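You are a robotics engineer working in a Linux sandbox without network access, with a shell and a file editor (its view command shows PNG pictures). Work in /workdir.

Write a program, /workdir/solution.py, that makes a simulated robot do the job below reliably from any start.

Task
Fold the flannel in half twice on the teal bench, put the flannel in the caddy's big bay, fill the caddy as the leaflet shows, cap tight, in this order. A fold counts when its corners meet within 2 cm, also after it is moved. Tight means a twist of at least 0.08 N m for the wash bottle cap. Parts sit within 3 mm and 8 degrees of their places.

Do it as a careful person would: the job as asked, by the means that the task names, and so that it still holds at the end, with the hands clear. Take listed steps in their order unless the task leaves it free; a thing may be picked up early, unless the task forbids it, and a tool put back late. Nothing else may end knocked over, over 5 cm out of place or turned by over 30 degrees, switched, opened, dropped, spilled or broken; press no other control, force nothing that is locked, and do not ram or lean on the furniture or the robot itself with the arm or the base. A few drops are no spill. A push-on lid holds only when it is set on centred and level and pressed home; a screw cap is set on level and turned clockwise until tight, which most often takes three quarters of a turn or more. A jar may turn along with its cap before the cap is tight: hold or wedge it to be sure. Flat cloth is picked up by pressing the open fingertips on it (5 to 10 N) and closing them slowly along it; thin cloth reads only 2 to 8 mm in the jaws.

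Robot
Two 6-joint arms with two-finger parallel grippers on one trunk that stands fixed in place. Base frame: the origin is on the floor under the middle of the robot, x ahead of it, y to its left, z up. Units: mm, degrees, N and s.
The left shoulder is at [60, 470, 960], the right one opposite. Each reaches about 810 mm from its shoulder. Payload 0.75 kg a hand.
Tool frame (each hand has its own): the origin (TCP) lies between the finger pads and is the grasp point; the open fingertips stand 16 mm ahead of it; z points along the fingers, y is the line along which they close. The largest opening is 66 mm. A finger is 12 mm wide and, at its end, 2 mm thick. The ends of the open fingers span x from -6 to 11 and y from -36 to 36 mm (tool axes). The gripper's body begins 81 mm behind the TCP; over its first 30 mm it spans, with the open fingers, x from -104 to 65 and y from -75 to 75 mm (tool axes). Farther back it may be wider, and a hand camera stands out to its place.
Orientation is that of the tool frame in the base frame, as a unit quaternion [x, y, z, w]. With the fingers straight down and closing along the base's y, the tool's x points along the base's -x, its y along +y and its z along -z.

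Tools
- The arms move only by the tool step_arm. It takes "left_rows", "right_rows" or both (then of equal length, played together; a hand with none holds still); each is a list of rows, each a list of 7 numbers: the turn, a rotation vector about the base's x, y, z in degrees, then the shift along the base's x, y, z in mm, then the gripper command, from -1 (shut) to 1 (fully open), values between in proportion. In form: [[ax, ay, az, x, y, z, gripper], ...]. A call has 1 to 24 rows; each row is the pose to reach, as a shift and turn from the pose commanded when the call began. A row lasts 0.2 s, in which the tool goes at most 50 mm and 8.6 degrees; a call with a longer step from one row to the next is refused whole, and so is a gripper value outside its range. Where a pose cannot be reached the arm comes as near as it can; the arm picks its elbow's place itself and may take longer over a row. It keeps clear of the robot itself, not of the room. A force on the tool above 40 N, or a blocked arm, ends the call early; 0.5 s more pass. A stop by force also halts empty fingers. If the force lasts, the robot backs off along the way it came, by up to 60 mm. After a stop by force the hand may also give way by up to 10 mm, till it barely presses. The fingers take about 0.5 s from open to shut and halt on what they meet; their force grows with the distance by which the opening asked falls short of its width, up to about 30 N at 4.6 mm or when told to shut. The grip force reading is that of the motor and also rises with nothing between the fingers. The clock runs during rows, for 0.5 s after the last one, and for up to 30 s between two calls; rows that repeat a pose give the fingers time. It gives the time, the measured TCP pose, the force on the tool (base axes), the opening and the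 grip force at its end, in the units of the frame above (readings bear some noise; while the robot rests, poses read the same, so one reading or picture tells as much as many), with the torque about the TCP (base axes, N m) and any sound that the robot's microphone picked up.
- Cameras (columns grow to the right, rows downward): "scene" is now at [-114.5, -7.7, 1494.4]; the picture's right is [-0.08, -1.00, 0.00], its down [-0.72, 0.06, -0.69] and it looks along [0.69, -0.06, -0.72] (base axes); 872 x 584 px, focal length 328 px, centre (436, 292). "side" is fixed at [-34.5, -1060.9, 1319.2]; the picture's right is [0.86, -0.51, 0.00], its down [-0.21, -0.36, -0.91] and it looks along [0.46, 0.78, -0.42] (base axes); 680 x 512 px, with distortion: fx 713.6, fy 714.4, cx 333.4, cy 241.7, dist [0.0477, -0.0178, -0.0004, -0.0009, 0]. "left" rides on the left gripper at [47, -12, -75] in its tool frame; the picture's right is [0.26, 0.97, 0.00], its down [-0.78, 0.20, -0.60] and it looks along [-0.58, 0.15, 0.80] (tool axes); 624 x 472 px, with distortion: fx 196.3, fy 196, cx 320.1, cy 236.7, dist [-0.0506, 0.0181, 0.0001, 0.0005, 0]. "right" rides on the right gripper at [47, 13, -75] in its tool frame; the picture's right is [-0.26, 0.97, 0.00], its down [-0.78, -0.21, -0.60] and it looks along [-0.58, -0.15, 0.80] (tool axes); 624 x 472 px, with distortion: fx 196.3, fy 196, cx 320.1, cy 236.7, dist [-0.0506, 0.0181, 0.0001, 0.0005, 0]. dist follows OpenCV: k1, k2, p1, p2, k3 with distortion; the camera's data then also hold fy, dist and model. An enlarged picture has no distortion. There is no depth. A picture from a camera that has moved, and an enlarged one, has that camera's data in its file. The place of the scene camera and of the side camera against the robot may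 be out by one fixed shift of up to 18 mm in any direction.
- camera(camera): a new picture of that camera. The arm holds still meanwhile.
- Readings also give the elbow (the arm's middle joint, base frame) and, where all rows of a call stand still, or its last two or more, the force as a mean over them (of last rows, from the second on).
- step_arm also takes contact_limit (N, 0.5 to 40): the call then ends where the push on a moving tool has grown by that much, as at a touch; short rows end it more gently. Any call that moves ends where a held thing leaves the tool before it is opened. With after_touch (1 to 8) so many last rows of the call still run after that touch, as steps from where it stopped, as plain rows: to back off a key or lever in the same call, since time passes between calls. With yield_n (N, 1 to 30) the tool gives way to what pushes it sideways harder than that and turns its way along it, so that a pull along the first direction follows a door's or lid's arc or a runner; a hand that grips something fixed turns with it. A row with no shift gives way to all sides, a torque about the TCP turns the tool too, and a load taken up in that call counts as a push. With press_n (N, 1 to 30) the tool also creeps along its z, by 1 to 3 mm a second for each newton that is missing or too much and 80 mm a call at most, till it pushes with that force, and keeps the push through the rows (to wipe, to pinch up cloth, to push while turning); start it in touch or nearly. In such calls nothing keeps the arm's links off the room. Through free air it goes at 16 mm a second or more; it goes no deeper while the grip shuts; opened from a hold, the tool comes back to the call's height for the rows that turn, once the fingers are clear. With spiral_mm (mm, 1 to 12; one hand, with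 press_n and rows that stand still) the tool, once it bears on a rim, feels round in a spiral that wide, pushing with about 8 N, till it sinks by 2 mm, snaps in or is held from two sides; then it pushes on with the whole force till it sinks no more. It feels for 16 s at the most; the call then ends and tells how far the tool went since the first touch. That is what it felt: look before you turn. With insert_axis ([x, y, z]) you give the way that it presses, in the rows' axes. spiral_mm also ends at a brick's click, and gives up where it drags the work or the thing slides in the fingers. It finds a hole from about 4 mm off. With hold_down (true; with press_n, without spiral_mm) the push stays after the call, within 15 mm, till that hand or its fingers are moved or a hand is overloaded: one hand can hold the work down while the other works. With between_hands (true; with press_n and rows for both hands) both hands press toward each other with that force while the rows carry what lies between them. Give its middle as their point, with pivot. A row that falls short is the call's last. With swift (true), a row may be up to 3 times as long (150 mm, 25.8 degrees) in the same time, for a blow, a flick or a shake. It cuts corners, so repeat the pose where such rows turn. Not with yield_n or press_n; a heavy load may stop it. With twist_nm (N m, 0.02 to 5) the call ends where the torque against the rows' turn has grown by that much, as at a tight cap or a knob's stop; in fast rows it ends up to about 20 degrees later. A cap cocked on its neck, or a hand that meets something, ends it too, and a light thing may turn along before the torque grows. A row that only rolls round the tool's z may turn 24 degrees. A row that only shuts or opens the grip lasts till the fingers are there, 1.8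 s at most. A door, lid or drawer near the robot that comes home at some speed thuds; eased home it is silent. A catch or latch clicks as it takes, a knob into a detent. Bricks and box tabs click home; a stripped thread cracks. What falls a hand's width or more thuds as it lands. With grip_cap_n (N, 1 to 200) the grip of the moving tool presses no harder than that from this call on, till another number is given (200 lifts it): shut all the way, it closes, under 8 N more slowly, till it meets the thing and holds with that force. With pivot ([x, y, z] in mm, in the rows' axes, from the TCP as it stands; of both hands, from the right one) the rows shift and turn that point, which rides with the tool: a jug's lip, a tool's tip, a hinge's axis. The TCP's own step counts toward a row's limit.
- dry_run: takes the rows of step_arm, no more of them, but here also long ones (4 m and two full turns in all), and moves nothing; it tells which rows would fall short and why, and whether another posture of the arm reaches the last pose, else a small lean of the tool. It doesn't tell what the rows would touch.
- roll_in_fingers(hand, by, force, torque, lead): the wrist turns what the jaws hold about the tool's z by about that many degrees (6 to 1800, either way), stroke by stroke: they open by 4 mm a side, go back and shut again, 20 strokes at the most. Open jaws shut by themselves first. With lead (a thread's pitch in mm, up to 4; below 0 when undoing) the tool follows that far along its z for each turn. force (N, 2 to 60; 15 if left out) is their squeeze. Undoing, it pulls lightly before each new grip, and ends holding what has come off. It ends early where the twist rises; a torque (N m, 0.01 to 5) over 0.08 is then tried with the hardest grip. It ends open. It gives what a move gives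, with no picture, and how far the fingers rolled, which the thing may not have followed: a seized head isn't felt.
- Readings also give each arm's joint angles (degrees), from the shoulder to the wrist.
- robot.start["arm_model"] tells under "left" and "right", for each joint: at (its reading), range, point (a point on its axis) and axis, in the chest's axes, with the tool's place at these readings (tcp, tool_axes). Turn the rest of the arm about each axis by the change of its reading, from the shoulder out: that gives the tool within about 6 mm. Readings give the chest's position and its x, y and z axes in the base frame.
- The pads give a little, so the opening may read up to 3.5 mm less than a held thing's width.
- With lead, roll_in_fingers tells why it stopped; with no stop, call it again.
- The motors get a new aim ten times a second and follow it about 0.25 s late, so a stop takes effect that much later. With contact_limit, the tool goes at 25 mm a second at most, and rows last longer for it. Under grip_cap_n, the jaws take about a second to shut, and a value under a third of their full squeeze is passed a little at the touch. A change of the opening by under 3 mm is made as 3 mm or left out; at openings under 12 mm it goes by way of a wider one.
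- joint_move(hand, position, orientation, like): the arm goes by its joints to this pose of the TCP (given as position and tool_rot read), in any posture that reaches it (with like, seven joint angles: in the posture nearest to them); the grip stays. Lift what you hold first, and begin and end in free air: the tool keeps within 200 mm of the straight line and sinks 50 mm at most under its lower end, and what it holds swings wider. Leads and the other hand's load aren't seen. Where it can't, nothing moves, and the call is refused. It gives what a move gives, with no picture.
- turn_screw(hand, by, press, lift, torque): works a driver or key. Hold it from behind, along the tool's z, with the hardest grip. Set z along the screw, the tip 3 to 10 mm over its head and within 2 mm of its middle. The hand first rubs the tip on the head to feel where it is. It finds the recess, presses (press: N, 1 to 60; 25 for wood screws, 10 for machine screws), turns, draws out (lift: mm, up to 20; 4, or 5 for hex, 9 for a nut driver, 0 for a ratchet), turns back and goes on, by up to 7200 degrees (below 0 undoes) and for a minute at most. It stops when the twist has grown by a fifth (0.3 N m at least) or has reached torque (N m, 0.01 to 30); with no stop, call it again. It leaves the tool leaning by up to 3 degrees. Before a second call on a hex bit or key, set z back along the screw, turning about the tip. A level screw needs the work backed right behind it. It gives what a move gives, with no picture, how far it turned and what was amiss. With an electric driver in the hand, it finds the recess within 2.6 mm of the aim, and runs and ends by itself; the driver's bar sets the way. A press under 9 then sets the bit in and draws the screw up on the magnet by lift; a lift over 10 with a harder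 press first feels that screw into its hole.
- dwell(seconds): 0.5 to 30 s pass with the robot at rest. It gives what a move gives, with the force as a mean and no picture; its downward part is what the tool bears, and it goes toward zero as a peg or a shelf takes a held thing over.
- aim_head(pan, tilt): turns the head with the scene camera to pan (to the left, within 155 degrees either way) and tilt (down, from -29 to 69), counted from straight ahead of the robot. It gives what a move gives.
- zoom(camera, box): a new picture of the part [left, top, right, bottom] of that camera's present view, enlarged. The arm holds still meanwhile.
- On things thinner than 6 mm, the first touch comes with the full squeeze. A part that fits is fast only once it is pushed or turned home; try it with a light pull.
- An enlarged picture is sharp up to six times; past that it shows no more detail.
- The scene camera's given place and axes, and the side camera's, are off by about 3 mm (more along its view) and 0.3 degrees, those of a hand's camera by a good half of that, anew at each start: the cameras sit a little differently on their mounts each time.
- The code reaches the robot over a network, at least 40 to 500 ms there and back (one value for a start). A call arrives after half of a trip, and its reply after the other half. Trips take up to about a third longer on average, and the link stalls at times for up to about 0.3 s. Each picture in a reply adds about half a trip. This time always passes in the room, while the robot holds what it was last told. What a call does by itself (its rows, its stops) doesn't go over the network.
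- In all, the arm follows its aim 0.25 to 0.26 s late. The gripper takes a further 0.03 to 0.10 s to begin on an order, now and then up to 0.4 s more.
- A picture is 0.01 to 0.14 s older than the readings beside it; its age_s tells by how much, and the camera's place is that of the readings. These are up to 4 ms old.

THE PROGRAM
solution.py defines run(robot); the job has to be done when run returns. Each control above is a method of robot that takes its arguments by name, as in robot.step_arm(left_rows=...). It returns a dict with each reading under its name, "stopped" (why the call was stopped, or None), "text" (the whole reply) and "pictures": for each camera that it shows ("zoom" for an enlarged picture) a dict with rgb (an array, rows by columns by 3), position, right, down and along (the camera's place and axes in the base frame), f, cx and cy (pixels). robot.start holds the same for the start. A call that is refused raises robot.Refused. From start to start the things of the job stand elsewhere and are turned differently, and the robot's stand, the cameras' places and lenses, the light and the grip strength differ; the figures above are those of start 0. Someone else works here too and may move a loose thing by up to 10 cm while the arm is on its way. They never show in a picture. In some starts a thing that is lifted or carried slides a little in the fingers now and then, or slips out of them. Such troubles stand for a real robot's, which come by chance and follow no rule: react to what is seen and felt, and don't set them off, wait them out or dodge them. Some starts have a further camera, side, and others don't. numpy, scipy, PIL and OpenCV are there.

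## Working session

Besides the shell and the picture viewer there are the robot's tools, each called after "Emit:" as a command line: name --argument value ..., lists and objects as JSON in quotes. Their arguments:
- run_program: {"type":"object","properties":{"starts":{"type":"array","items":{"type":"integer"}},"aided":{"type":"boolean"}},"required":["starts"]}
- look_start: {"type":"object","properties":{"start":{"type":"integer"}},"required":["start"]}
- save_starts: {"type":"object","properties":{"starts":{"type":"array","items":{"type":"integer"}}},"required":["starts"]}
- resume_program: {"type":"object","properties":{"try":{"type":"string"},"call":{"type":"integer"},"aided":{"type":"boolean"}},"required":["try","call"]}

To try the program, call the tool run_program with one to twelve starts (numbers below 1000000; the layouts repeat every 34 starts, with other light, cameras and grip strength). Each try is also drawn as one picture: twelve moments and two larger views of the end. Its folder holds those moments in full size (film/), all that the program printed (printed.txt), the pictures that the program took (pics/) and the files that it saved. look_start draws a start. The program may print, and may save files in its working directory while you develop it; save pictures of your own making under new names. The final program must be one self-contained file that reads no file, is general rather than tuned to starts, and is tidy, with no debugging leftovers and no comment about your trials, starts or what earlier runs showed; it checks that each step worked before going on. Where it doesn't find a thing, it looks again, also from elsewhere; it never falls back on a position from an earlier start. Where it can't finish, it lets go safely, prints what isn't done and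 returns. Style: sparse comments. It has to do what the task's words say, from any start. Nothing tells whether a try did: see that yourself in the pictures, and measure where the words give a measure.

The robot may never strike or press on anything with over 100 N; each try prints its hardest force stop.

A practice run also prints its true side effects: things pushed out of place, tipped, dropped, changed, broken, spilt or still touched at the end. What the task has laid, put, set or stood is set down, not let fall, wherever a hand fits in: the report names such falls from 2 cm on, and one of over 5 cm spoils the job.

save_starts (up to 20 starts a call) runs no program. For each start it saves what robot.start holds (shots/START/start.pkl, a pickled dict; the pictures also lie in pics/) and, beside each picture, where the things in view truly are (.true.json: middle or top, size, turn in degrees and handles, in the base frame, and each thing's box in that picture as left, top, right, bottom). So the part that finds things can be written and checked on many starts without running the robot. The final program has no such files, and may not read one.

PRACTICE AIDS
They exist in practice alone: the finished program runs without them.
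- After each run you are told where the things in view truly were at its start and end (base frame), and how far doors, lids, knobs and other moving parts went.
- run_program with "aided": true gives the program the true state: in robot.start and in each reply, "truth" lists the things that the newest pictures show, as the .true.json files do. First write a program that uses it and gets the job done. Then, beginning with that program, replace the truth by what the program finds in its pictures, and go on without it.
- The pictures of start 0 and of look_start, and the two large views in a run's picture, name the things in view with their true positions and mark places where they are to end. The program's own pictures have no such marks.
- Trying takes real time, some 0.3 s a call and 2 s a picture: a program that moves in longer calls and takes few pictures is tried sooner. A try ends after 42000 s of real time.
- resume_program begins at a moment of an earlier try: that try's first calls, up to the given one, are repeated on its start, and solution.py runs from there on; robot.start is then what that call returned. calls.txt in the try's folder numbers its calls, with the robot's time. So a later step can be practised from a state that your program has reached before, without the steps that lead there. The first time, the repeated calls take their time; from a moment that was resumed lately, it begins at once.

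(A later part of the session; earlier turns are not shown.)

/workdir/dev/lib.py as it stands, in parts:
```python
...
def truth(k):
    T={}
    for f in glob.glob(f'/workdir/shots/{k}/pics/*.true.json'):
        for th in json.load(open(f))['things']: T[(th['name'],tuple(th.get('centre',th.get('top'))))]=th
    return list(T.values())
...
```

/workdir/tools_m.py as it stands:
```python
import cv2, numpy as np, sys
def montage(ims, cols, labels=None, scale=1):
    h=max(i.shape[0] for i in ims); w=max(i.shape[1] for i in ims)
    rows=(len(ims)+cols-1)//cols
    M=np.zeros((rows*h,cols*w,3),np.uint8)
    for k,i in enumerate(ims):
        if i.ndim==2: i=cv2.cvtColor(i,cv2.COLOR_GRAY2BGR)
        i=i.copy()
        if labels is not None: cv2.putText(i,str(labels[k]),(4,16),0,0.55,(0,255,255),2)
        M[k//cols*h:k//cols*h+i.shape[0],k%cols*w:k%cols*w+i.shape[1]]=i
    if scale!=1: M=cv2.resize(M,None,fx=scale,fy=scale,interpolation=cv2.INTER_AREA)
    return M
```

```bash
cd /workdir && cat src/c_fit.py src/m_bench.py src/y_job.py
```

```text
# ---------------------------------------------------------------- fitting models to edges

# One finger and its carriage, as convex pieces in the tool frame, counted from its inner face.
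FINGER = [
    np.array([[x * s, y, z] for s in (-1, 1) for x, y, z in
              [(6.5, 0, 16.5), (6.5, 3, 16.5), (12, 0, -45), (14, 27, -28), (14, 30, -45)]]),
    np.array([[x * s, y, z] for s in (-1, 1) for x, y, z in
              [(13, 3, -44), (14, 27, -28), (16, 48, -52), (18, 3, -62), (18, 48, -62)]]),
]


def profiles(image, pixels, normals, offsets, along=(-1, 0, 1)):
    """Samples of the image across each edge."""
    tangents = np.stack([-normals[:, 1], normals[:, 0]], 1)
    line = pixels[:, None] + normals[:, None] * offsets[None, :, None]
    return sum(cv2.remap(image, (line + k * tangents[:, None]).astype(np.float32), None, cv2.INTER_LINEAR,
                         borderMode=cv2.BORDER_REPLICATE) for k in along) / len(along)


def find_edges(image, pixels, normals, reach, least):
    """The nearest strong step along each normal: a rise in a grey image, any change in a colour one."""
    offsets = np.arange(-reach - 2.5, reach + 2.6, 0.5)
    slope = 2 * ndimage.gaussian_filter1d(profiles(image, pixels, normals, offsets), 1.6, axis=1, order=1)
    if slope.ndim == 3:
        slope = np.sqrt((slope ** 2).mean(2))
    peak = (slope[:, 1:-1] >= slope[:, :-2]) & (slope[:, 1:-1] >= slope[:, 2:]) & (slope[:, 1:-1] > least)
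    score = peak * np.sqrt(np.maximum(slope[:, 1:-1], 0)) * np.exp(-0.7 * (offsets[1:-1] / reach) ** 2)
    k = score[:, 4:-4].argmax(1) + 5
    rows = np.arange(len(pixels))
    a, b, c = slope[rows, k - 1], slope[rows, k], slope[rows, k + 1]
    found = offsets[k] + 0.25 * np.clip((a - c) / np.minimum(a - 2 * b + c, -1e-6), -1, 1)
    return found, peak[rows, k - 1]


def edge_normals(view, points, tangents):
    pixels = view.project(points)
    t = unit(view.project(points + 0.3 * tangents) - pixels)
    return pixels, np.stack([-t[:, 1], t[:, 0]], 1)


class Fit:
    """A model's pose in a view, refined from a guess with covariance cov by laying its edges on the picture's."""

    def __init__(self, view, T, cov, stages, guess=None):
        self.T, self.cov, self.share, self.count = T, cov, 0.0, 0
        guess = T if guess is None else guess
        prior = np.linalg.inv(cov)
        for edges, image, reach, least in stages:
            local, pixels, normals = edges(view, self.T)
            total = len(local)
            if total < 15:
                return
            offset, found = find_edges(image, pixels, normals, reach, least)
            if found.sum() < 12:
                return
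            local, normals = local[found], normals[found]
            target = pixels[found] + normals * offset[found, None]
            for scale in (0.5, 0.3, 0.2, 0.15):
                points = apply(self.T, local)
                pixels = view.project(points)
                miss = ((target - pixels) * normals).sum(1)
                pull = np.stack([((view.project(points + 0.01 * e) - pixels) * normals).sum(1)
                                 for e in np.eye(3)], 1) * 100
                J = np.c_[pull, np.cross(points - self.T[:3, 3], pull)]
                # Neighbouring edge points err together, so each counts for less.
                weight = 0.5 / (1 + (miss / (scale * max(reach, 2.5))) ** 2) / max(1, reach / 3) ** 2
                self.info = J.T @ (J * weight[:, None])
                step = np.linalg.solve(self.info + prior, J.T @ (weight * miss) + prior @ gap(guess, self.T))
                self.T = nudged(self.T, step)
        self.cov = np.linalg.inv(self.info + prior)
        self.count = int((np.abs(miss - J @ step) < 0.8).sum())
        self.share = self.count / total


def fit_fingers(view, mount, width):
    """The camera's true place on the hand, from the outline of the open fingertips; None if they don't show."""
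    heel, toe = vec(-0.44, width / 2 - 0.68, 14.15), vec(8.64, width / 2 - 0.68, 14.15)
    lines = [(heel, toe - heel, np.linspace(0.15, 0.85, 7)), (heel, vec(-0.358, 0.098, -1), np.linspace(2, 40, 14)),
             (toe + vec(0, 3.53, 0), vec(0.215, 0.392, -1), np.linspace(2, 22, 9))]
    local, tangents, cores = np.array([np.array([start + way * k, unit(way), (0, width / 2 + 4, -4)]) * (1, side, 1)
                                       for side in (-1, 1) for start, way, steps in lines
                                       for k in steps]).transpose(1, 0, 2)

    def edges(view, T):
        pixels, normals = edge_normals(view, apply(T, local), tangents)
        outward = np.sign(((pixels - view.project(apply(T, cores))) * normals).sum(1))
        return local, pixels, normals * outward[:, None]

    view = copy.copy(view)
    view.T = mount
    grey = 16 * np.sqrt(view.rgb.max(2).astype(np.float32))
    M = lever(-mount[:3, 3])
    fit = Fit(view, np.eye(4), M @ spread(2.0, 0.2) @ M.T, [(edges, grey, reach, 3) for reach in (9, 7, 5, 3, 2)])
    return inv(fit.T) @ mount if fit.share > 0.8 else None


# ---------------------------------------------------------------- the caddy (its own frame, z from the bench)

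FLOOR = 8.5
BAY = vec(66.5, 0, 8)
SHORT_PEG, TALL_PEG, SOCKET = vec(-62, 60, FLOOR), vec(-62, -5, FLOOR), vec(-55, -66, FLOOR)
LONG_FRAME, SQUARE_FRAME = vec(-130, 36, FLOOR), vec(-127, -64, FLOOR)
OUTLINE = np.array([[-165, -103, 0], [165, -103, 0], [165, 103, 0], [-165, 103, 0]], float)


def frame_walls(centre, a, b, wall, foot, top):
    x, y = centre[:2]
    return [[[x - a, y - b, foot], [x - a + wall, y + b, top]], [[x + a - wall, y - b, foot], [x + a, y + b, top]],
            [[x - a, y - b, foot], [x + a, y - b + wall, top]], [[x - a, y + b - wall, foot], [x + a, y + b, top]]]


WALLS = np.array(frame_walls((0, 0), 165, 103, 6, 0, 17.8) + [[[-32, -97, FLOOR], [-26, 97, 17.7]]]
                 + frame_walls(LONG_FRAME, 21.8, 54.8, 3.9, FLOOR, 17.8)
                 + frame_walls(SQUARE_FRAME, 22.55, 22.55, 3.9, FLOOR, 23.7), float)
SOLIDS = np.concatenate([WALLS, [[[-26, -97, 0], [159, 97, 8]], [[-159, -97, 0], [-26, 97, FLOOR]]]])


def wall_edges(step=4.0):
    lines = [(vec(-159, s * 97, FLOOR), vec(-32, s * 97, FLOOR)) for s in (-1, 1)]
    lines.append((vec(-159, -97, FLOOR), vec(-159, 97, FLOOR)))
    for low, high in WALLS:
        corners = box_corners(low, high)
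        lines += [(corners[i], corners[i | bit]) for i in range(8) for bit in (1, 2, 4) if not i & bit]
    points, tangents = [], []
    for a, b in lines:
        count = max(1, int(norm(b - a) / step))
        points += [a + (b - a) * (k + 0.5) / count for k in range(count)]
        tangents += [unit(b - a)] * count
    return np.array(points), np.array(tangents)


WALL_POINTS, WALL_TANGENTS = wall_edges()


def first_hit(boxes, eye, rays):
    rays = np.where(np.abs(rays) < 1e-9, 1e-9, rays)[:, None]
    a, b = (boxes[None, :, 0] - eye) / rays, (boxes[None, :, 1] - eye) / rays
    near, far = np.minimum(a, b).max(-1), np.maximum(a, b).min(-1)
    near = np.where((near <= far) & (near > 0), near, 1e6)
    return np.where(near.min(1) < 1e6, near.argmin(1), -1), near.min(1)


def caddy_edges(view, T, creases=True):
    """The caddy's visible edges, with normals that point to the brighter wood."""
    pixels, normals = edge_normals(view, apply(T, WALL_POINTS), WALL_TANGENTS @ T[:3, :3].T)
    eye = apply(inv(T), view.eye)
    keep = np.nonzero(view.sees(pixels))[0]
    to = WALL_POINTS[keep] - eye
    keep = keep[first_hit(SOLIDS, eye, unit(to))[1] > np.linalg.norm(to, axis=1) - 0.05]
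    pixels, normals = pixels[keep], normals[keep]

    def level(offset):
        rays = view.rays(pixels + normals * offset) @ T[:3, :3]
        solid, distance = first_hit(SOLIDS, eye, rays)
        top = creases & (eye[2] + rays[:, 2] * distance > SOLIDS[solid, 1, 2] - 1e-3)
        return np.where((solid < 0) | (solid > len(WALLS)), 0, np.where(solid == len(WALLS), -1, 1 + top))

    a, b = level(0.3), level(-0.3)
    clear = (a != b) & (a >= 0) & (b >= 0) & (a == level(2.0)) & (b == level(-2.0))
    return WALL_POINTS[keep][clear], pixels[clear], (normals * np.where(a > b, 1, -1)[:, None])[clear]


def caddy_outline(view, T):
    return caddy_edges(view, T, creases=False)


def fit_caddy(view, T, cov):
    """Finds the caddy near T; where the guess is loose, tries turns of the view first."""
    rgb = view.rgb.astype(np.float32)
    if view.f[0] > 600:
        rgb = cv2.GaussianBlur(rgb, (0, 0), 0.9)
    hue, wood = rgb[..., 0] - rgb[..., 1], rgb[..., 0] - 0.6 * rgb[..., 1]
    fine = [(caddy_edges, wood, reach, 2.5) for reach in (2.5, 2, 2)]
    local, pixels, normals = caddy_outline(view, T)
    if len(local) < 30:
        return Fit(view, T, cov, [])
    points = apply(T, local[::len(local) // 150 + 1])
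    normals = normals[::len(local) // 150 + 1]
    root = np.linalg.cholesky(cov)
    drift = np.mean(sum(((view.project(apply(nudged(T, d), local)) - pixels) ** 2).sum(1) for d in root.T)) ** 0.5
    starts = [T]
    if drift > 3:
        soft = cv2.GaussianBlur(hue, (0, 0), max(2.0, drift / 8))
        slope = np.dstack([cv2.Sobel(soft, cv2.CV_32F, 1, 0), cv2.Sobel(soft, cv2.CV_32F, 0, 1)])
        slope /= np.linalg.norm(slope, axis=2, keepdims=True) + 12
        draws = np.random.default_rng(0).normal(size=(6000, 6)) @ root.T * 1.2
        for shrink in (0.35, 0.15, 0):
            arm = points - T[:3, 3]
            swing = np.cross(draws[:, None, 3:], arm)
            moved = points + draws[:, None, :3] + swing + np.cross(draws[:, None, 3:], swing) / 2
            at = np.clip(view.project(moved), 0, view.size - 1).round().astype(int)
            order = np.argsort(-(slope[at[..., 1], at[..., 0]] * normals).sum((1, 2)))
            best = draws[order[:20]]
            draws = np.repeat(best, 150, 0) + np.random.default_rng(1).normal(size=(3000, 6)) @ root.T * shrink
        starts += [nudged(T, d) for d in best[[0, 4, 12]]]
    rough = [(caddy_outline, hue, reach, 2.0) for reach in ((8, 6, 4, 3) if drift > 3 else (4, 3))]
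    fits = []
    for start in starts[::-1]:
        fits.append(Fit(view, start, cov, rough + fine, guess=T))
        if fits[-1].share > 0.85:
            break
    return max(fits, key=lambda fit: fit.count)


def spot_caddy(view):
    """The caddy's rough pose from a wide view, by matching its plan."""
    plan = Plan((100, -650), (900, 500), 4.0)
    flat, valid = plan.warp(view, BENCH + 14)
    patch = Plan((-185, -185), (185, 185), 1.0)
    best = (-1.0, None)
    for yaw in range(-45, 46, 3):
        turn = flat_pose(0, 0, yaw, 0)
        picture = np.full(patch.shape + (3,), (70, 110, 100), np.float32)
        for (low, high), colour in zip(SOLIDS[::-1], [(45, 58, 48), (165, 115, 70)] + [(175, 120, 72)] * len(WALLS)):
            picture[patch.fill(apply(turn, box_corners(low, high)[[0, 2, 6, 4]]))] = colour
        inside = patch.fill(apply(turn, OUTLINE * 1.12)).astype(np.float32)
        picture, inside = (cv2.resize(a, (93, 93), interpolation=cv2.INTER_AREA) for a in (picture, inside))
        score = cv2.matchTemplate(flat, picture, cv2.TM_CCOEFF_NORMED, mask=np.dstack([inside] * 3))
        score = np.nan_to_num(score, posinf=0, neginf=0) * valid[46:-46, 46:-46]
        cell = np.unravel_index(score.argmax(), score.shape)
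        if score[cell] > best[0]:
            best = (float(score[cell]), flat_pose(*plan.world(np.add(cell, 46)), yaw))
    return best
# ---------------------------------------------------------------- getting to know the bench

class Bench:
    """The two arms and the scene camera, brought into one frame by way of the caddy."""

    def __init__(self, robot):
        self.robot = robot
        self.left, self.right = Arm(robot, "left"), Arm(robot, "right")
        self.scene_fix = np.eye(4)
        self.caddy = None

    def scene(self, around=None):
        """A scene picture, enlarged about these points if any are given."""
        if around is None:
            picture = self.robot.camera(camera="scene")["pictures"]["scene"]
            self.wide = {key: value for key, value in picture.items() if key != "rgb"}
            self.wide_shape = np.shape(picture["rgb"])
        else:
            wide = View({**self.wide, "rgb": np.zeros(self.wide_shape, np.uint8)})
            wide.T = self.scene_fix @ wide.told
            pixels = wide.project(around)
            half = min(max((np.ptp(pixels, axis=0) / 2 + 4) / wide.size), 0.5)
            half = max(half, 1 / 12) * wide.size
            middle = np.clip((pixels.min(0) + pixels.max(0)) / 2, half, wide.size - half)
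            box = np.clip(np.r_[middle - half, middle + half].round(), 0, np.r_[wide.size, wide.size])
            picture = self.robot.zoom(camera="scene", box=[int(v) for v in box])["pictures"]["zoom"]
        view = View(picture)
        view.T = self.scene_fix @ view.told
        return view

    def rise(self, arm, height):
        T = arm.aim
        if T[2, 3] < BENCH + height - 10:
            T = shifted(T, UP * (BENCH + height - T[2, 3]))
            while arm.stretch(T) > 0:
                T = shifted(T, -5 * toward(arm.bearing(T[:3, 3])))
            arm.go(T)

    def park(self, arm):
        side = np.sign(arm.shoulder[1])
        target = hand_pose(arm.shoulder + vec(270, -20 * side, 80), 0)
        if norm(gap(target, arm.T)[:3]) > 40:
            self.rise(arm, 170)
            arm.swing(target)

    def survey(self):
        for arm in (self.left, self.right):
            arm.sync()
            self.park(arm)
        for pan, tilt in ((-4, 49), (-4, 58), (-25, 49), (20, 49)):
            self.robot.aim_head(pan=pan, tilt=tilt)
            score, rough = spot_caddy(self.scene())
            if score < 0.4:
                continue
            view = self.scene(apply(rough, OUTLINE * 1.12))
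            fit = fit_caddy(view, rough, np.diag(vec(12, 12, 11, 0.35 * DEG, 0.35 * DEG, 2 * DEG) ** 2))
            note('survey', score, fit.share, fit.count, fit.T[:3, 3], rotvec_of(fit.T[:3, :3]) / DEG)  #dev
            if fit.share > 0.55:
                self.caddy = flat_pose(*fit.T[:2, 3], heading(fit.T[:3, 0]))
                self.scene_fix = self.caddy @ inv(fit.T)
                return
        raise Trouble("the caddy was not found")

    def sight(self, arm, view):
        """Corrects an arm's model, and the view, by the caddy in its picture."""
        M = lever(self.caddy[:3, 3] - view.eye)
        fit = fit_caddy(view, self.caddy, M @ arm.camera_cov() @ M.T)
        camera = self.caddy @ inv(fit.T) @ view.T
        note('sight', arm.side, fit.share, fit.count, gap(camera, view.T) / vec(1, 1, 1, DEG, DEG, DEG))  #dev
        if fit.share < 0.55 or fit.count < 120:
            return False
        M = lever(view.eye - self.caddy[:3, 3])
        arm.learn(camera, M @ np.linalg.inv(fit.info + 1e-6 * np.eye(6)) @ M.T)
        view.T = camera
        return True

    def calibrate(self, arm):
        middle = apply(self.caddy, (-30, 0, 0))
        way, far = arm.bearing(middle), norm((middle - arm.shoulder)[:2])
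        good = 0
        for swing, back, height, turn, lean in ((0, 140, 190, 0, 0), (16, 170, 140, 25, 0), (-16, 60, 140, -25, 20),
                                                (0, 230, 130, 0, 25), (8, 40, 150, 45, -8), (-8, 120, 220, -10, 0)):
            p = arm.shoulder + toward(way + swing) * min(far - back, 540 + 2 * lean)
            p[2] = BENCH + height
            facing = heading(middle - p)
            arm.swing(hand_pose(p, way + np.clip(wrap(facing - way) + turn, -70, 70), lean, way + swing))
            view = arm.look()
            arm.find_fingers(view)
            good += self.sight(arm, view)
            if good == 5:
                break
        if good < 3:
            raise Trouble(f"the {arm.side} hand could not make out the caddy")
class Job(Bench):
    pass
```

```bash
cd /workdir && cat exp/common.py exp/c4.py exp/c7.py exp/c8.py exp/c9.py exp/c10.py exp/cal.py
```

```text
WIDE = np.array([[200, -230, 740], [680, 500, 740], [200, 500, 740], [680, -230, 740]], float)
def cloth_truth(job, zoom=True):
    v = job.scene(WIDE)
    f = true_thing(job.robot, 'flannel')[0]; c = true_thing(job.robot, 'record care caddy')
    if c: job.off = np.r_[job.caddy[:2, 3] - c[0]['centre'][:2], 0]
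    note('cloth', np.round(np.array(f['own_corners']) + job.off - UP * BENCH).astype(int).tolist(), 'top', f['top_z'] - BENCH, 'open', f['lies_open'])
    job.outline = np.array(f['corners']) + job.off
    return np.array(f['own_corners']) + job.off
PAD = vec(4.1, 0, 14.15)
def tip_pose(arm, p, facing, lean=None, h=0, least=0):
    def make(l): return hand_pose(vec(p[0], p[1], BENCH + h + 4.5 * np.sin(l * DEG)), facing, l) @ pose(-PAD)
    return make(next(l for l in range(least, 80) if arm.stretch(make(l)) < -8) if lean is None else lean)
def low(T): return apply(T, PAD)[2] - 4.5 * abs(T[2, 0]) - BENCH
def press(arms, force=7):
    """arms at a few mm above the bench."""
    f0 = {a: a.value('wrist_force') for a in arms}
    need = {a: force * norm((a.aim[:3, 3] - a.shoulder)[:2]) ** 2 / 336000 for a in arms}
    go({a: [shifted(a.aim, -UP * (low(a.aim) + need[a]))] for a in arms}, speed=30)
    for k in range(3):
        lack = {a: need[a] - (a.T[2, 3] - a.aim[2, 3]) for a in arms}
        note('press', [(a.side, '%.1f %.1f %.1f f %.1f' % (low(a.T), need[a], lack[a], (a.value('wrist_force') - f0[a])[2])) for a in arms])
        if max(lack[a] / max(need[a], 2) for a in arms) < .3: break
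        go({a: [shifted(a.aim, -UP * max(lack[a], 0))] for a in arms}, speed=30)
def shut(arms, rows=6):
    set_widths(arms, 0, rows)
    note('shut', [(a.side, a.width, float(a.value('grasp_force'))) for a in arms])
def tips(arm): return apply(arm.T, PAD) - UP * BENCH
def both(job, pl, pr, yaw=0):
    least = 25 if norm((pl - pr)[:2]) < 220 else 0
    return {job.left: tip_pose(job.left, pl, yaw - 90, h=pl[2], least=least), job.right: tip_pose(job.right, pr, yaw + 90, h=pr[2], least=least)}
def tour(job, stops, **kw):
    P = [both(job, *s) for s in stops]
    r = go({a: [p[a] for p in P] for a in (job.left, job.right)}, **kw)
    note('tour', r, job.left.width, job.right.width, tips(job.left), tips(job.right)); return r
def at(p, h): return vec(p[0], p[1], h)
CLOSE = [200, 110, 440, 291]
def dipped(T, u, dip, W):
    p = apply(T, PAD); R = rot(np.cross(u, UP) * dip * DEG) @ T[:3, :3]
    return pose(p - R @ PAD + UP * W / 2 * np.sin(dip * DEG), R)
def dip_of(arm, u):
    y = arm.T[:3, 1]; return float(np.degrees(np.arcsin(y[2] * np.sign(y @ u))))
exec(open('/workdir/exp/common.py').read())
def experiment(job):
    L, R = job.left, job.right
    W, out, side, force, rows = 36, 5, 9, 4, 3
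    A, D, C, B = cloth_truth(job)
    u = unit((B + C - A - D) * vec(1, 1, 0)); v = np.cross(UP, u); yaw = heading(u)
    c = W / 2 - out; pl, pr = A + u * c - v * side, D + u * c + v * side; span = norm(pl - pr)
    T = both(job, at(pl, 50), at(pr, 50), yaw)
    L.swing(T[L], width=W); R.swing(T[R], width=W)
    tour(job, [(at(pl, 6), at(pr, 6), yaw)], speed=80)
    press([L, R], force); shut([L, R], rows)
    tour(job, [(at(pl, 35), at(pr, 35), yaw)], speed=60)
    cx, cy = job.caddy[:2, 3]; xc = max(cx - 175, 245); yr = cy + 140
    tour(job, [(vec(xc + 30, yr + span, 90), vec(xc + 30, yr, 90), 0), (vec(xc - 20, yr + span, 115), vec(xc - 20, yr, 115), 0)], speed=100)
    A, D, C, B = cloth_truth(job); job.robot.camera(camera='side')
    u = unit(np.cross(B - C, UP) * vec(1, 1, 0)); v = np.cross(UP, u); yaw = heading(u); m = (B + C) / 2
    def stop(back, h): return (at(m - u * back + v * span / 2, h), at(m - u * back - v * span / 2, h), yaw)
    tour(job, [stop(130, 110), stop(80, 70)], speed=80)
    A, D, C, B = cloth_truth(job); job.robot.camera(camera='side')
    u = unit(np.cross(B - C, UP) * vec(1, 1, 0)); v = np.cross(UP, u); yaw = heading(u); m = (B + C) / 2
    tour(job, [stop(45, 35), stop(28, 10)], speed=60)
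    cloth_truth(job); L.look(CLOSE); R.look(CLOSE)
    job.fold = (m, u, v, yaw, span)
    checkpoint(job, 'over')
    for w in (12, 22, 34):
        set_widths([L, R], w); L.look(CLOSE); R.look(CLOSE)
    cloth_truth(job)
    tour(job, [stop(-20, 10)], speed=60, width=50); L.look(CLOSE); R.look(CLOSE)
    tour(job, [stop(-20, 80)], speed=100)
    job.park(R); job.park(L); cloth_truth(job)
    checkpoint(job, 'fold1')
exec(open('/workdir/exp/common.py').read())
def experiment(job):
    L, R = job.left, job.right
    A, D, C, B = cloth_truth(job)
    v = unit((B - C) * vec(1, 1, 0)); u = np.cross(v, UP); th0 = heading(v)
    m0 = (A + B + C + D) / 4 - u * 72; cx, cy = job.caddy[:2, 3]; xn = max(cx - 185, 255); yw = cy + 103
    def P(arm, p, h): return tip_pose(arm, p, arm.bearing(p), h=h)
    def ends(m, th): return {L: m + toward(th) * 128, R: m - toward(th) * 128}
    E = ends(m0, th0)
    for a in (L, R): a.swing(P(a, E[a], 50), width=0)
    go({a: [P(a, E[a], 9)] for a in (L, R)}, speed=80)
    press([L, R], 4)
    h = {a: apply(a.aim, (0, 0, TIP))[2] - BENCH for a in (L, R)}
    def mid(th):
        c, s = np.cos(th * DEG), np.sin(th * DEG)
        return vec(xn + 152 * abs(c) + 75 * s, yw + 15 + 152 * s + 75 * abs(c), 0)
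    ths = np.linspace(th0, 0, 13)[1:]
    W = [ends(mid(t) + (m0 - mid(th0)) * (t / th0) ** 2, t) for t in ths]
    for part in (W[:6], W[6:]):
        go({a: [P(a, w[a], h[a]) for w in part] for a in (L, R)}, speed=70)
        note(tips(L), tips(R), part[-1][L], part[-1][R], L.value('wrist_force'), R.value('wrist_force')); cloth_truth(job)
    go({a: [shifted(a.aim, UP * 60)] for a in (L, R)})
    job.park(R); job.park(L); cloth_truth(job)
    checkpoint(job, 'turned')
exec(open('/workdir/exp/common.py').read())
def experiment(job):
    L, R = job.left, job.right
    W, out, side, force, rows = 40, 6, 13, 7, 3
    A, D, C, B = cloth_truth(job); note(job.outline)
    nr, fr = (C + D) / 2, (A + B) / 2
    nl = min(job.outline, key=lambda p: p[0] - p[1])
    v = unit((nl - nr) * vec(1, 1, 0)); u = np.cross(v, UP); yaw = heading(u)
    c = W / 2 - out; pl, pr = nl + u * c - v * side, nr + u * c + v * side; span = norm((pl - pr)[:2])
    T = both(job, at(pl, 50), at(pr, 50), yaw)
    L.swing(T[L], width=W); R.swing(T[R], width=W)
    T = both(job, at(pl, 9), at(pr, 9), yaw); go({a: [dipped(T[a], u, 4, W)] for a in T}, speed=80); note('dip', dip_of(L, u), dip_of(R, u))
    press([L, R], force); note('dip', dip_of(L, u), dip_of(R, u)); L.look(CLOSE); R.look(CLOSE)
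    set_widths([L, R], 24); L.look(CLOSE); R.look(CLOSE); note('dip', dip_of(L, u), dip_of(R, u)); shut([L, R], 2)
    tour(job, [(at(pl, 35), at(pr, 35), yaw)], speed=60); L.look(CLOSE); R.look(CLOSE)
    cx, cy = job.caddy[:2, 3]; xc = max(cx - 175, 245); yr = cy + 145
    tour(job, [(vec(xc + 20, yr + span, 90), vec(xc + 20, yr, 90), 0), (vec(xc - 20, yr + span, 115), vec(xc - 20, yr, 115), 0)], speed=100)
    def stop(back, h): return (at(m - u * back + v * (side + span), h), at(m - u * back + v * side, h), yaw)
    for stops in (((130, 110), (80, 70)), ((50, 38), (32, 14))):
        A, D, C, B = cloth_truth(job); m = (A + B) / 2
        u, v, yaw = vec(1, 0, 0), vec(0, 1, 0), 0
        tour(job, [stop(*s) for s in stops], speed=70)
    checkpoint(job, 'over')
    for w in (20, 34):
        set_widths([L, R], w)
    L.look(CLOSE); R.look(CLOSE)
    tour(job, [stop(-20, 14)], speed=60, width=50)
    tour(job, [stop(-20, 80)], speed=100)
    job.park(R); job.park(L); cloth_truth(job)
    checkpoint(job, 'fold2')
exec(open('/workdir/exp/common.py').read())
def experiment(job):
    L, R = job.left, job.right
    A, D, C, B = cloth_truth(job); note(job.outline)
    def P(p, h): return tip_pose(R, p, 90, h=h)
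    m = (C + D) / 2; u, v = vec(1, 0, 0), vec(0, 1, 0)
    R.swing(P(m - u * 70 + v * 10, 60), width=0); R.look()
    R.go(P(m - u * 35 + v * 10, 30), P(m - u * 2 + v * 8, 8), speed=50); press([R], 5); R.look(CLOSE); cloth_truth(job)
    R.go(P(m + v * 8, 60)); R.look(CLOSE); A, D, C, B = cloth_truth(job)
    m = (C + D) / 2
    R.go(P(m - u * 25 + v * 12, 30), P(m - u * 25 + v * 12, 9), speed=50); press([R], 5); cloth_truth(job)
    R.go(P(m - u * 25 + v * 12, 60)); R.look(CLOSE); A, D, C, B = cloth_truth(job)
    checkpoint(job, 'patted')
    W, out = 50, 6
    near = sorted(job.outline, key=lambda p: p[0])[:2]; e = (near[0] + near[1]) / 2; note(job.outline)
    p = e + u * (W / 2 - out)
    R.go(P(p, 60), width=W); R.go(dipped(P(p, 12), u, 5, W), speed=80)
    press([R], 7); R.look(CLOSE); shut([R], 3); R.look(CLOSE)
    R.go(P(p + u * 10, 40), speed=60); note(R.width); R.look(); cloth_truth(job)
    R.go(P(p + u * 70, 110), P(p + u * 110, 175), speed=100); cloth_truth(job); job.robot.camera(camera='side')
    b = apply(job.caddy, BAY)
    R.go(P(b + u * 70, 175), P(b + u * 80, 135), speed=100); cloth_truth(job)
    R.go(P(b + u * 40, 90), P(b - u * 10, 45), P(b - u * 48, 20), speed=70); cloth_truth(job)
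    R.set_width(20); R.set_width(40); R.go(P(b - u * 48, 90)); job.park(R); cloth_truth(job); note(b, job.outline)
    checkpoint(job, 'bay')
exec(open('/workdir/exp/common.py').read())
def reach_pose(arm, p, facing, least=25):
    T = tip_pose(arm, p, facing, least, p[2]); c = apply(T, PAD); ax = np.cross(toward(arm.bearing(p)), UP)
    for l in range(0, 60):
        R = rot(ax * l * DEG) @ T[:3, :3]; U = pose(c - R @ PAD, R)
        if arm.stretch(U) < -4: break
    return U
def experiment(job):
    L, R = job.left, job.right
    W, out, side, force, rows = 46, 6, 14, 7, 3
    A, D, C, B = cloth_truth(job); u, v = vec(1, 0, 0), vec(0, 1, 0)
    nr, nl = sorted(sorted(job.outline, key=lambda p: p[0])[:2], key=lambda p: p[1])
    c = W / 2 - out; pl, pr = nl + u * c - v * side, nr + u * c + v * (side + 5); span = norm((pl - pr)[:2])
    T = both(job, at(pl, 50), at(pr, 50)); R.go(T[R], width=W); L.swing(T[L], width=W)
    T = both(job, at(pl, 12), at(pr, 12)); go({a: [dipped(T[a], u, 4, W)] for a in T}, speed=80)
    press([L, R], force); shut([L, R], rows)
    def run(stops, **kw):
        r = go({L: [reach_pose(L, m + v * span / 2, -90) for m in stops], R: [reach_pose(R, m - v * span / 2, 90) for m in stops]}, **kw)
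        note('run', r, L.width, R.width, tips(L), tips(R), tilt_of(L.T))
    m = at((pl + pr) / 2, 0)
    run([m + vec(10, 0, 40)], speed=60); L.look(CLOSE); R.look(CLOSE); cloth_truth(job)
    b = at(apply(job.caddy, BAY), 0); off = vec(-20, 50, 0)
    run([m + vec(70, 0, 110), m + vec(110, 0, 170), b + off + vec(70, 0, 170)], speed=100); cloth_truth(job); job.robot.camera(camera='side')
    run([b + off + vec(75, 0, 135), b + off + vec(40, 0, 90), b + off + vec(-10, 0, 50), b + off + vec(-48, 0, 28)], speed=70); cloth_truth(job)
    set_widths([L, R], 20); set_widths([L, R], 40); run([b + off + vec(-48, 0, 90)]); job.park(L); cloth_truth(job); note(b, job.outline)
    checkpoint(job, 'laid')
    p = job.outline.mean(0) + vec(10, -35, 0); shift = at(b - job.outline.mean(0), 0)
    def P(p, h): return tip_pose(R, p, 90, h=h)
    R.go(P(p, 70), width=60); R.go(P(p, 17), speed=60)
    R.go(P(p, 2), speed=30); note(tips(R), R.value('wrist_force'))
    R.go(P(p + shift, 2), speed=50); R.go(P(p + shift, 90)); job.park(R); cloth_truth(job); note(b, job.outline)
    checkpoint(job, 'bay')
def experiment(job):
    job.survey()
    for arm in (job.right, job.left):
        job.calibrate(arm); job.park(arm)
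        note(arm.side, [(inv(arm.mounts[0]) @ l)[:3, 3] for l in arm.lenses], arm.error[12:15])
    checkpoint(job, 'cal')
```

```bash
cd /workdir && cat build.py dev/harness.py dev/lib.py show.py
```

```text
#!/usr/bin/env python3
"""build.py final | build.py exp/x.py [checkpoint.pkl]"""
import sys, glob, re, base64, zlib, pickle
parts = [open(f).read().rstrip('\n') for f in sorted(glob.glob('/workdir/src/[a-y]_*.py'))]
if sys.argv[1] == 'final':
    text = '\n\n\n'.join(parts + [open('/workdir/src/z_main.py').read()])
    text = '\n'.join(l for l in text.split('\n') if not l.rstrip().endswith('#dev'))
else:
    state = ''
    if len(sys.argv) > 2:
        raw = open(sys.argv[2], 'rb').read(); state = base64.b64encode(zlib.compress(raw)).decode()
        print('resume at call', pickle.loads(raw)['call'])
    text = '\n\n\n'.join(parts + [open('/workdir/dev/harness.py').read(), 'STATE = %r' % state, open(sys.argv[1]).read()])
compile(text, 'solution.py', 'exec')
open('/workdir/solution.py', 'w').write(text); print(len(text.split('\n')), 'lines')
# ---- dev harness (never in the final file)
import pickle, time, base64, zlib, traceback
np.set_printoptions(linewidth=200, suppress=True, precision=2)
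_NOTES = []
class Logged:
    def __init__(s, robot, first=0):
        s._r = robot; s.n = first; s.start = robot.start; s.Refused = robot.Refused; s.log = [(first, 'start', {}, s._slim(robot.start))]
        s.truth = {}; s._truth(robot.start); s.clock = robot.start.get('clock', 0)
    def _truth(s, r):
        t = r.get('truth')
        if t: s.last_truth = t
    def _slim(s, r):
        r = dict(r); r['pictures'] = {k: {a: b for a, b in p.items() if a != 'rgb'} for k, p in (r.get('pictures') or {}).items()}
        return r
    def __getattr__(s, name):
        f = getattr(s._r, name)
        def call(**kw):
            r = f(**kw); s.n += 1; s.log.append((s.n, name, kw, s._slim(r))); s._truth(r); s.clock = r.get('clock', s.clock)
            if r.get('stopped'): note('STOP', r['stopped'])
            if 'ound' in r.get('text', '') and r.get('sound'): note('SOUND', r.get('sound'))
            return r
        return call
_ROBOT = [None]
def note(*a):
    r = _ROBOT[0]
    line = ('[%d %.0fs] ' % (r.n, r.clock) if r else '') + ' '.join(('%.2f' % x) if isinstance(x, float) else str(x) for x in a)
    _NOTES.append(line)
    if r is None: print(line)
    else:
        with open('notes.txt', 'a') as f: f.write(line + '\n')
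def _plain(o):
    if isinstance(o, View): return None
    if isinstance(o, dict): return {k: _plain(v) for k, v in o.items() if k not in ('robot', 'pictures')}
    if type(o) in (list, tuple): return type(o)(_plain(v) for v in o)
    if type(o).__name__ == 'Arm': return ('__arm__', o.side)
    return o
def checkpoint(job, name):
    if _ROBOT[0] is None: return
    st = dict(call=job.robot.n, job=_plain(job.__dict__), left=_plain(job.left.__dict__), right=_plain(job.right.__dict__))
    pickle.dump(st, open('ck_%s.pkl' % name, 'wb')); note('CHECKPOINT', name)
def restore(robot, st):
    job = Job.__new__(Job); arms = {}
    for side in ('left', 'right'):
        a = arms[side] = Arm.__new__(Arm); a.__dict__.update(st[side]); a.robot = robot
    def back(o):
        if type(o) is tuple and len(o) == 2 and isinstance(o[0], str) and o[0] == '__arm__': return arms[o[1]]
        if isinstance(o, dict): return {k: back(v) for k, v in o.items()}
        if type(o) in (list, tuple): return type(o)(back(v) for v in o)
        return o
    job.__dict__.update(back(st['job'])); job.robot = robot
    return job
def true_thing(robot, name):
    return [t for t in robot.last_truth if t['name'] == name]
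def run(robot):
    st = pickle.loads(zlib.decompress(base64.b64decode(STATE))) if STATE else None
    robot = Logged(robot, st['call'] if st else 0); _ROBOT[0] = robot; t0 = time.time()
    try:
        experiment(restore(robot, st) if st else Job(robot))
    except Exception:
        note(traceback.format_exc()); print(traceback.format_exc()[-150:])
    note('END wall', time.time() - t0, 'cpu', time.process_time())
    pickle.dump(robot.log, open('log.pkl', 'wb'))
import sys,glob,os,json,pickle,time
sys.path.insert(0,'/workdir')
from tools_m import montage
for _f in sorted(glob.glob('/workdir/src/[a-y]_*.py')): exec(compile(open(_f).read(),_f,'exec'))
np.set_printoptions(linewidth=200,suppress=True,precision=2)
def load_pic(path):
    d=json.load(open(path[:-4]+'.json')); d['rgb']=np.ascontiguousarray(cv2.imread(path)[...,::-1]); return d
def shot(k): return pickle.load(open(f'/workdir/shots/{k}/start.pkl','rb'))
def truth(k):
    T={}
    for f in glob.glob(f'/workdir/shots/{k}/pics/*.true.json'):
        for th in json.load(open(f))['things']: T[(th['name'],tuple(th.get('centre',th.get('top'))))]=th
    return list(T.values())
def save(im,name='a'): cv2.imwrite(f'/workdir/tmp/{name}.png',im)
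def bgr(a): return np.ascontiguousarray(np.clip(a,0,255).astype(np.uint8)[...,::-1])
def dots(view,px,K=2,box=None,im=None,col=(255,255,255)):
    box=np.array(box if box is not None else [0,0,*view.size]).astype(int)
    if im is None: im=cv2.resize(bgr(view.rgb[box[1]:box[3],box[0]:box[2]]),None,fx=K,fy=K,interpolation=cv2.INTER_CUBIC)
    for u in px: cv2.circle(im,tuple(int(a) for a in (u-box[:2]+.5)*K),1,col,-1)
    return im
def note(*a): print(*a)
def load_log(run):
    d=glob.glob(f'/workdir/runs/{run:03d}_*')[0]
    return d,pickle.load(open(d+'/log.pkl','rb'))
class Fake:
    pass
#!/usr/bin/env python3
"""show.py RUN [cols width first last] : notes + montage of all pictures of a run (wide scene zooms are cropped)"""
import sys,glob,cv2,os,re
from tools_m import montage
a=sys.argv[1].split('_'); d=sorted(glob.glob(f'/workdir/runs/{int(a[0]):03d}_*'+('start'+a[1] if len(a)>1 else '')))[0]
if os.environ.get('Q')!='1': print(re.sub(r'(?m)^\[(\d+) \d+s\] ',r'\1 ',open(d+'/notes.txt').read()))
cols=int(sys.argv[2]) if len(sys.argv)>2 else 4; w=int(sys.argv[3]) if len(sys.argv)>3 else 360
fs=sorted(glob.glob(d+'/pics/*.png'),key=lambda f:int(os.path.basename(f).split('_')[0])); fs=[f for f in fs if not os.path.basename(f).startswith('000')]
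if len(sys.argv)>4: fs=[fs[i] for i in eval('list(range(len(fs)))[%s]'%sys.argv[4])] if ':' in sys.argv[4] else [fs[int(i)] for i in sys.argv[4].split(',')]
def rd(f):
    a=cv2.imread(f); c=os.environ.get('CROP')
    if c and a.shape[1]>800: c=[int(x) for x in c.split(',')]; a=a[c[1]:c[3],c[0]:c[2]]
    return a
ims=[cv2.resize(rd(f),(w,int(w*.72)),interpolation=cv2.INTER_AREA) for f in fs]
if ims: cv2.imwrite('/workdir/tmp/a.png',montage(ims,cols,[os.path.basename(f)[:-4] for f in fs],1.0))
print(len(fs),'pictures')
```

View /workdir/start0/pics/000_scene.png

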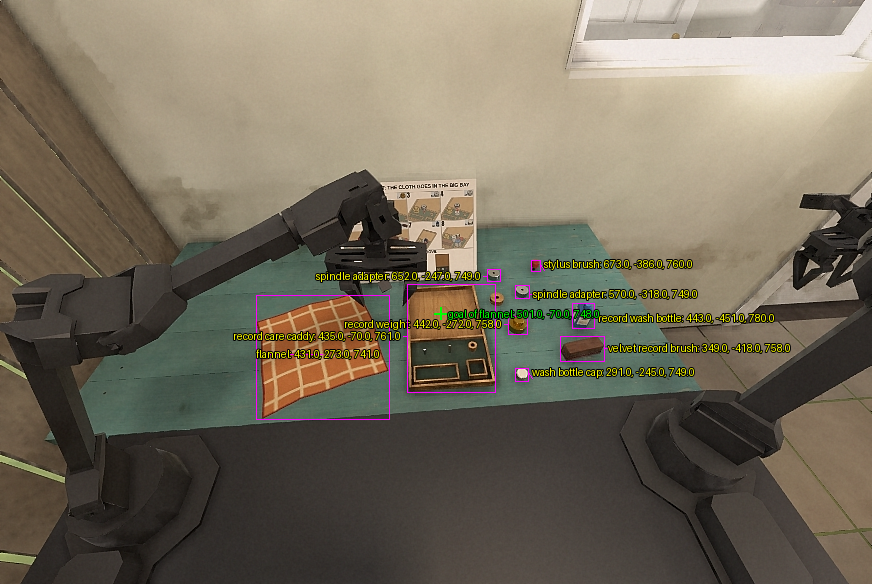

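```bash
cd /workdir && cat shots/9/pics/000_scene.true.json | python3 -c "
import json,sys
d=json.load(sys.stdin)
for k,v in d.items():
    if k!='things': print(k,v)
for t in d['things']: print(t)
"; ls shots/9/pics; ls runs/006_start9 runs/006_start9/pics runs/007_start9/pics | head -120
```

```text
time_s 0.0
{'name': 'flannel', 'centre': [475.0, 216.0, 741.0], 'corners': [[613.0, 57.0, 741.0], [630.0, 358.0, 743.0], [327.0, 381.0, 741.0], [310.0, 80.0, 741.0]], 'top_z': 744.0, 'own_corners': [[327.0, 381.0, 741.0], [310.0, 80.0, 741.0], [613.0, 57.0, 741.0], [630.0, 358.0, 743.0]], 'lies_open': 1.0, 'box': [232, 161, 406, 283]}
{'name': 'teal bench', 'top': [570.0, 30.0, 740.0], 'size': [1480.0, 680.0], 'yaw': -90.0}
{'name': "caddy's big bay", 'top': [501.0, -120.0, 748.0], 'size': [192.0, 184.0], 'yaw': -90.0}
{'name': 'velvet record brush', 'centre': [295.0, -314.0, 758.0], 'size': [100.0, 34.0, 36.0], 'yaw': -89.0, 'tilt': 0, 'foot_top_z': [740.0, 776.0], 'box': [575, 268, 637, 294]}
{'name': 'record wash bottle', 'centre': [475.0, -273.0, 780.0], 'size': [36.0, 36.0, 80.0], 'yaw': -32.0, 'tilt': 0, 'foot_top_z': [740.0, 820.0], 'box': [555, 181, 584, 219]}
{'name': 'record weight', 'centre': [428.0, -413.0, 758.0], 'size': [48.0, 48.0, 36.0], 'yaw': -83.0, 'tilt': 0, 'foot_top_z': [740.0, 776.0], 'box': [626, 211, 654, 238]}
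{'name': 'spindle adapter', 'centre': [529.0, -392.0, 749.0], 'size': [38.0, 38.0, 18.0], 'yaw': 111.0, 'tilt': 0, 'foot_top_z': [740.0, 758.0], 'box': [607, 178, 628, 197]}
{'name': 'spindle adapter', 'centre': [599.0, -304.0, 749.0], 'size': [38.0, 38.0, 18.0], 'yaw': 91.0, 'tilt': 0, 'foot_top_z': [740.0, 758.0], 'box': [561, 155, 580, 174]}
{'name': 'stylus brush', 'centre': [384.0, -315.0, 760.0], 'size': [25.0, 25.0, 40.0], 'yaw': -133.0, 'tilt': 0, 'foot_top_z': [740.0, 780.0], 'box': [590, 231, 606, 248]}
{'name': 'wash bottle cap', 'centre': [245.0, -268.0, 749.0], 'size': [27.0, 27.0, 18.0], 'yaw': -85.0, 'tilt': 0, 'foot_top_z': [740.0, 758.0], 'box': [575, 299, 593, 316]}
{'name': 'brush stand', 'centre': [545.0, -285.0, 749.0], 'size': [40.0, 40.0, 18.0], 'yaw': 180.0, 'tilt': 0, 'foot_top_z': [740.0, 758.0], 'box': [556, 173, 577, 191]}
{'name': 'record care caddy', 'centre': [435.0, -120.0, 761.0], 'size': [206.0, 330.0, 43.0], 'yaw': -90.0, 'tilt': 0, 'foot_top_z': [740.0, 783.0], 'box': [440, 160, 559, 300]}
000_left.json
000_left.png
000_left.true.json
000_right.json
000_right.png
000_right.true.json
000_scene.json
000_scene.png
000_scene.true.json
000_side.json
000_side.png
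000_side.true.json
runs/006_start9:
calls.txt
film
film.png
pics
printed.txt
solution.py

runs/006_start9/pics:
000_left.json
000_left.png
000_right.json
000_right.png
000_scene.json
000_scene.png
000_side.json
000_side.png

runs/007_start9/pics:
000_left.json
000_left.png
000_right.json
000_right.png
000_scene.json
000_scene.png
000_side.json
000_side.png
005_scene.json
005_scene.png
006_zoom.json
006_zoom.png
008_right.json
008_right.png
011_right.json
011_right.png
013_right.json
013_right.png
016_right.json
016_right.png
018_right.json
018_right.png
024_left.json
024_left.png
026_left.json
026_left.png
029_left.json
029_left.png
031_left.json
031_left.png
034_left.json
034_left.png
044_right.json
044_right.png
059_right.json
059_right.png
067_right.json
067_right.png
083_right.json
083_right.png
094_left.json
094_left.png
109_left.json
109_left.png
117_left.json
117_left.png
132_left.json
132_left.png
```

```bash
cd /workdir && cat > dev/lay.py <<'E'
exec(open('/workdir/dev/lib.py').read())
for k in range(34):
    T=truth(k); d={}
    for t in T: d.setdefault(t['name'],[]).append(t)
    c=d['record care caddy'][0]['centre']
    s='%2d cad %4d %4d |'%(k,c[0],c[1])
    for n,a in (('record weight','W'),('spindle adapter','A'),('stylus brush','S'),('velvet record brush','V'),('record wash bottle','B'),('wash bottle cap','C')):
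        for t in d.get(n,[]):
            p=t['centre']; s+=' %s %3d %4d'%(a,p[0],p[1])
            if a in 'VB': s+=' y%4d'%t.get('yaw',t.get('turn',0))
            s+=' r%3d'%np.hypot(p[0]-60,p[1]+470)
    print(s)
E
python3 dev/lay.py
```

```text
 0 cad  435  -70 | W 442 -272 r430 A 570 -318 r532 A 652 -247 r632 S 673 -386 r618 V 349 -418 y -81 r293 B 443 -451 y 168 r383 C 291 -245 r322
 1 cad  435  -20 | W 364 -228 r388 A 444 -363 r398 A 470 -269 r456 S 531 -256 r517 V 295 -239 y -92 r329 B 713 -272 y -80 r682 C 359 -161 r429
 2 cad  435 -120 | W 645 -340 r599 A 305 -300 r298 A 351 -424 r294 S 466 -280 r448 V 469 -365 y 143 r422 B 564 -380 y  85 r511 C 417 -254 r417
 3 cad  485  -70 | W 504 -406 r448 A 714 -255 r688 A 501 -245 r495 S 508 -315 r474 V 344 -290 y 174 r336 B 439 -342 y -13 r400 C 394 -219 r417
 4 cad  485  -70 | W 704 -278 r672 A 324 -231 r356 A 578 -318 r539 S 517 -269 r499 V 380 -375 y-107 r333 B 440 -266 y  75 r431 C 482 -336 r442
 5 cad  535 -170 | W 617 -405 r560 A 705 -390 r649 A 484 -492 r424 S 503 -429 r444 V 376 -417 y 109 r320 B 774 -379 y-127 r719 C 541 -359 r493
 6 cad  485  -70 | W 497 -355 r451 A 519 -226 r519 A 686 -356 r636 S 657 -205 r653 V 372 -266 y  72 r372 B 409 -362 y -19 r365 C 499 -288 r475
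 7 cad  385  -70 | W 517 -308 r484 A 575 -392 r520 A 320 -273 r326 S 401 -404 r347 V 242 -269 y-115 r271 B 383 -223 y-107 r406 C 670 -215 r661
 8 cad  485 -170 | W 536 -434 r477 A 678 -541 r622 A 672 -350 r623 S 502 -345 r459 V 380 -457 y  79 r320 B 300 -397 y 140 r250 C 505 -545 r451
 9 cad  435 -120 | W 428 -413 r372 A 529 -392 r475 A 599 -304 r563 S 384 -315 r359 V 295 -314 y -89 r282 B 475 -273 y -32 r459 C 245 -268 r273
10 cad  435 -120 | W 472 -442 r412 A 342 -390 r293 A 607 -348 r560 S 637 -192 r640 V 295 -291 y  59 r295 B 445 -276 y -82 r431 C 676 -333 r631
11 cad  485  -70 | W 528 -256 r514 A 408 -257 r408 A 334 -360 r295 S 559 -325 r519 V 307 -242 y -93 r336 B 507 -358 y -22 r460 C 516 -416 r459
12 cad  435  -20 | W 525 -363 r477 A 508 -288 r483 A 608 -189 r615 S 255 -187 r343 V 287 -282 y 177 r294 B 432 -247 y  91 r433 C 344 -208 r386
13 cad  385  -70 | W 357 -422 r300 A 404 -323 r374 A 646 -256 r623 S 387 -259 r389 V 253 -323 y 102 r242 B 326 -277 y -84 r328 C 611 -397 r555
14 cad  435 -170 | W 484 -365 r436 A 546 -468 r486 A 284 -338 r260 S 744 -343 r695 V 311 -475 y-177 r251 B 419 -541 y  42 r365 C 661 -367 r609
15 cad  435  -20 | W 426 -211 r448 A 407 -293 r389 A 500 -294 r473 S 687 -267 r659 V 275 -199 y -90 r345 B 458 -365 y-154 r411 C 323 -340 r293
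16 cad  485 -170 | W 733 -388 r677 A 727 -311 r685 A 557 -454 r497 S 323 -355 r287 V 442 -346 y -96 r401 B 411 -506 y  -2 r352 C 648 -427 r589
17 cad  435 -120 | W 451 -300 r426 A 560 -449 r500 A 363 -364 r321 S 491 -452 r431 V 268 -326 y -71 r252 B 352 -278 y   9 r349 C 665 -250 r643
18 cad  435 -120 | W 394 -280 r384 A 485 -509 r426 A 555 -444 r495 S 543 -384 r490 V 360 -385 y  19 r311 B 697 -412 y   3 r639 C 659 -267 r632
19 cad  435 -120 | W 672 -331 r627 A 540 -457 r480 A 516 -359 r469 S 482 -425 r424 V 399 -279 y -23 r389 B 674 -456 y-155 r614 C 292 -382 r248
20 cad  485  -70 | W 412 -226 r428 A 522 -241 r515 A 615 -374 r563 S 662 -252 r640 V 325 -317 y-158 r305 B 547 -338 y -28 r504 C 611 -441 r551
21 cad  435  -20 | W 514 -371 r464 A 566 -266 r545 A 694 -199 r689 S 599 -180 r612 V 394 -310 y-171 r370 B 291 -369 y-159 r252 C 402 -213 r427
22 cad  435  -20 | W 620 -204 r619 A 417 -315 r389 A 609 -391 r554 S 498 -343 r456 V 435 -164 y  -8 r484 B 445 -243 y -81 r446 C 339 -261 r348
23 cad  435 -120 | W 687 -331 r642 A 534 -359 r486 A 524 -483 r464 S 451 -405 r396 V 306 -458 y 125 r246 B 290 -285 y 172 r295 C 375 -263 r376
24 cad  385  -70 | W 655 -370 r603 A 381 -317 r355 A 318 -422 r262 S 253 -250 r292 V 486 -302 y-178 r457 B 569 -226 y  74 r564 C 305 -262 r321
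25 cad  485 -170 | W 377 -331 r346 A 698 -523 r640 A 612 -452 r552 S 659 -376 r606 V 292 -351 y -85 r260 B 358 -417 y-121 r302 C 464 -332 r426
26 cad  435  -20 | W 461 -201 r482 A 450 -307 r422 A 676 -297 r639 S 334 -211 r377 V 263 -243 y -86 r304 B 324 -290 y 124 r319 C 591 -342 r546
27 cad  485 -120 | W 529 -315 r493 A 420 -376 r372 A 613 -378 r560 S 509 -414 r452 V 384 -271 y-175 r380 B 451 -457 y -30 r391 C 321 -330 r296
28 cad  485 -170 | W 469 -522 r412 A 569 -467 r509 A 639 -419 r581 S 496 -316 r462 V 347 -338 y -91 r315 B 290 -314 y -92 r277 C 448 -422 r390
29 cad  485  -70 | W 337 -250 r353 A 545 -431 r486 A 527 -244 r518 S 650 -312 r610 V 423 -326 y-174 r390 B 437 -256 y 109 r433 C 413 -438 r354
30 cad  435 -120 | W 388 -341 r352 A 523 -446 r463 A 617 -278 r589 S 275 -323 r260 V 661 -369 y -31 r609 B 372 -451 y -60 r312 C 372 -264 r373
31 cad  435 -120 | W 319 -301 r309 A 410 -426 r352 A 690 -420 r631 S 565 -463 r505 V 323 -381 y  31 r277 B 604 -315 y-104 r565 C 479 -288 r456
32 cad  435 -120 | W 610 -289 r579 A 470 -488 r410 A 484 -265 r470 S 383 -481 r323 V 359 -311 y 140 r338 B 707 -359 y  25 r656 C 424 -393 r372
33 cad  435  -20 | W 326 -303 r314 A 425 -211 r447 A 617 -344 r571 S 510 -267 r493 V 648 -177 y -85 r656 B 312 -208 y-135 r363 C 409 -330 r376
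```

```bash
cd /workdir && ls runs/004_start9/pics runs/005_start9/pics runs/002_start1/pics pics 2>/dev/null | grep -v json | tr '\n' ' '; ls tmp
```

```text
pics:  runs/002_start1/pics: 000_left.png 000_right.png 000_scene.png 000_side.png  runs/004_start9/pics: 000_left.png 000_right.png 000_scene.png 000_side.png 004_scene.png 005_zoom.png 006_zoom.png 007_zoom.png 008_zoom.png 009_zoom.png 010_zoom.png 011_zoom.png 012_zoom.png 013_zoom.png 014_zoom.png  runs/005_start9/pics: 000_left.png 000_right.png 000_scene.png 000_side.png 004_right.png 006_right.png 009_right.png 011_right.png 014_right.png 016_right.png 019_right.png 021_right.png 024_right.png 026_right.png 029_right.png 031_right.png 033_right.png 036_right.png 039_right.png 041_right.png 044_right.png 046_right.png 049_right.png 051_right.png 054_right.png 056_right.png 060_left.png 063_left.png 065_left.png 067_left.png 070_left.png 072_left.png 075_left.png 077_left.png 080_left.png 082_left.png 085_left.png 087_left.png 090_left.png 092_left.png 095_left.png 097_left.png 099_left.png 102_left.png 104_left.png 106_left.png 109_left.png 111_left.png a.png
left.png
m0.png
m1.png
m2.png
right.png
```

```bash
cd /workdir && python3 - <<'E'
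import cv2,glob
from tools_m import montage
fs=sorted(glob.glob('runs/004_start9/pics/*zoom.png'))
ims=[cv2.resize(cv2.imread(f),(520,348),interpolation=cv2.INTER_AREA) for f in fs]
cv2.imwrite('tmp/a.png',montage(ims,3,[f[-12:] for f in fs],1.0))
E
```

```text
(no output)
```

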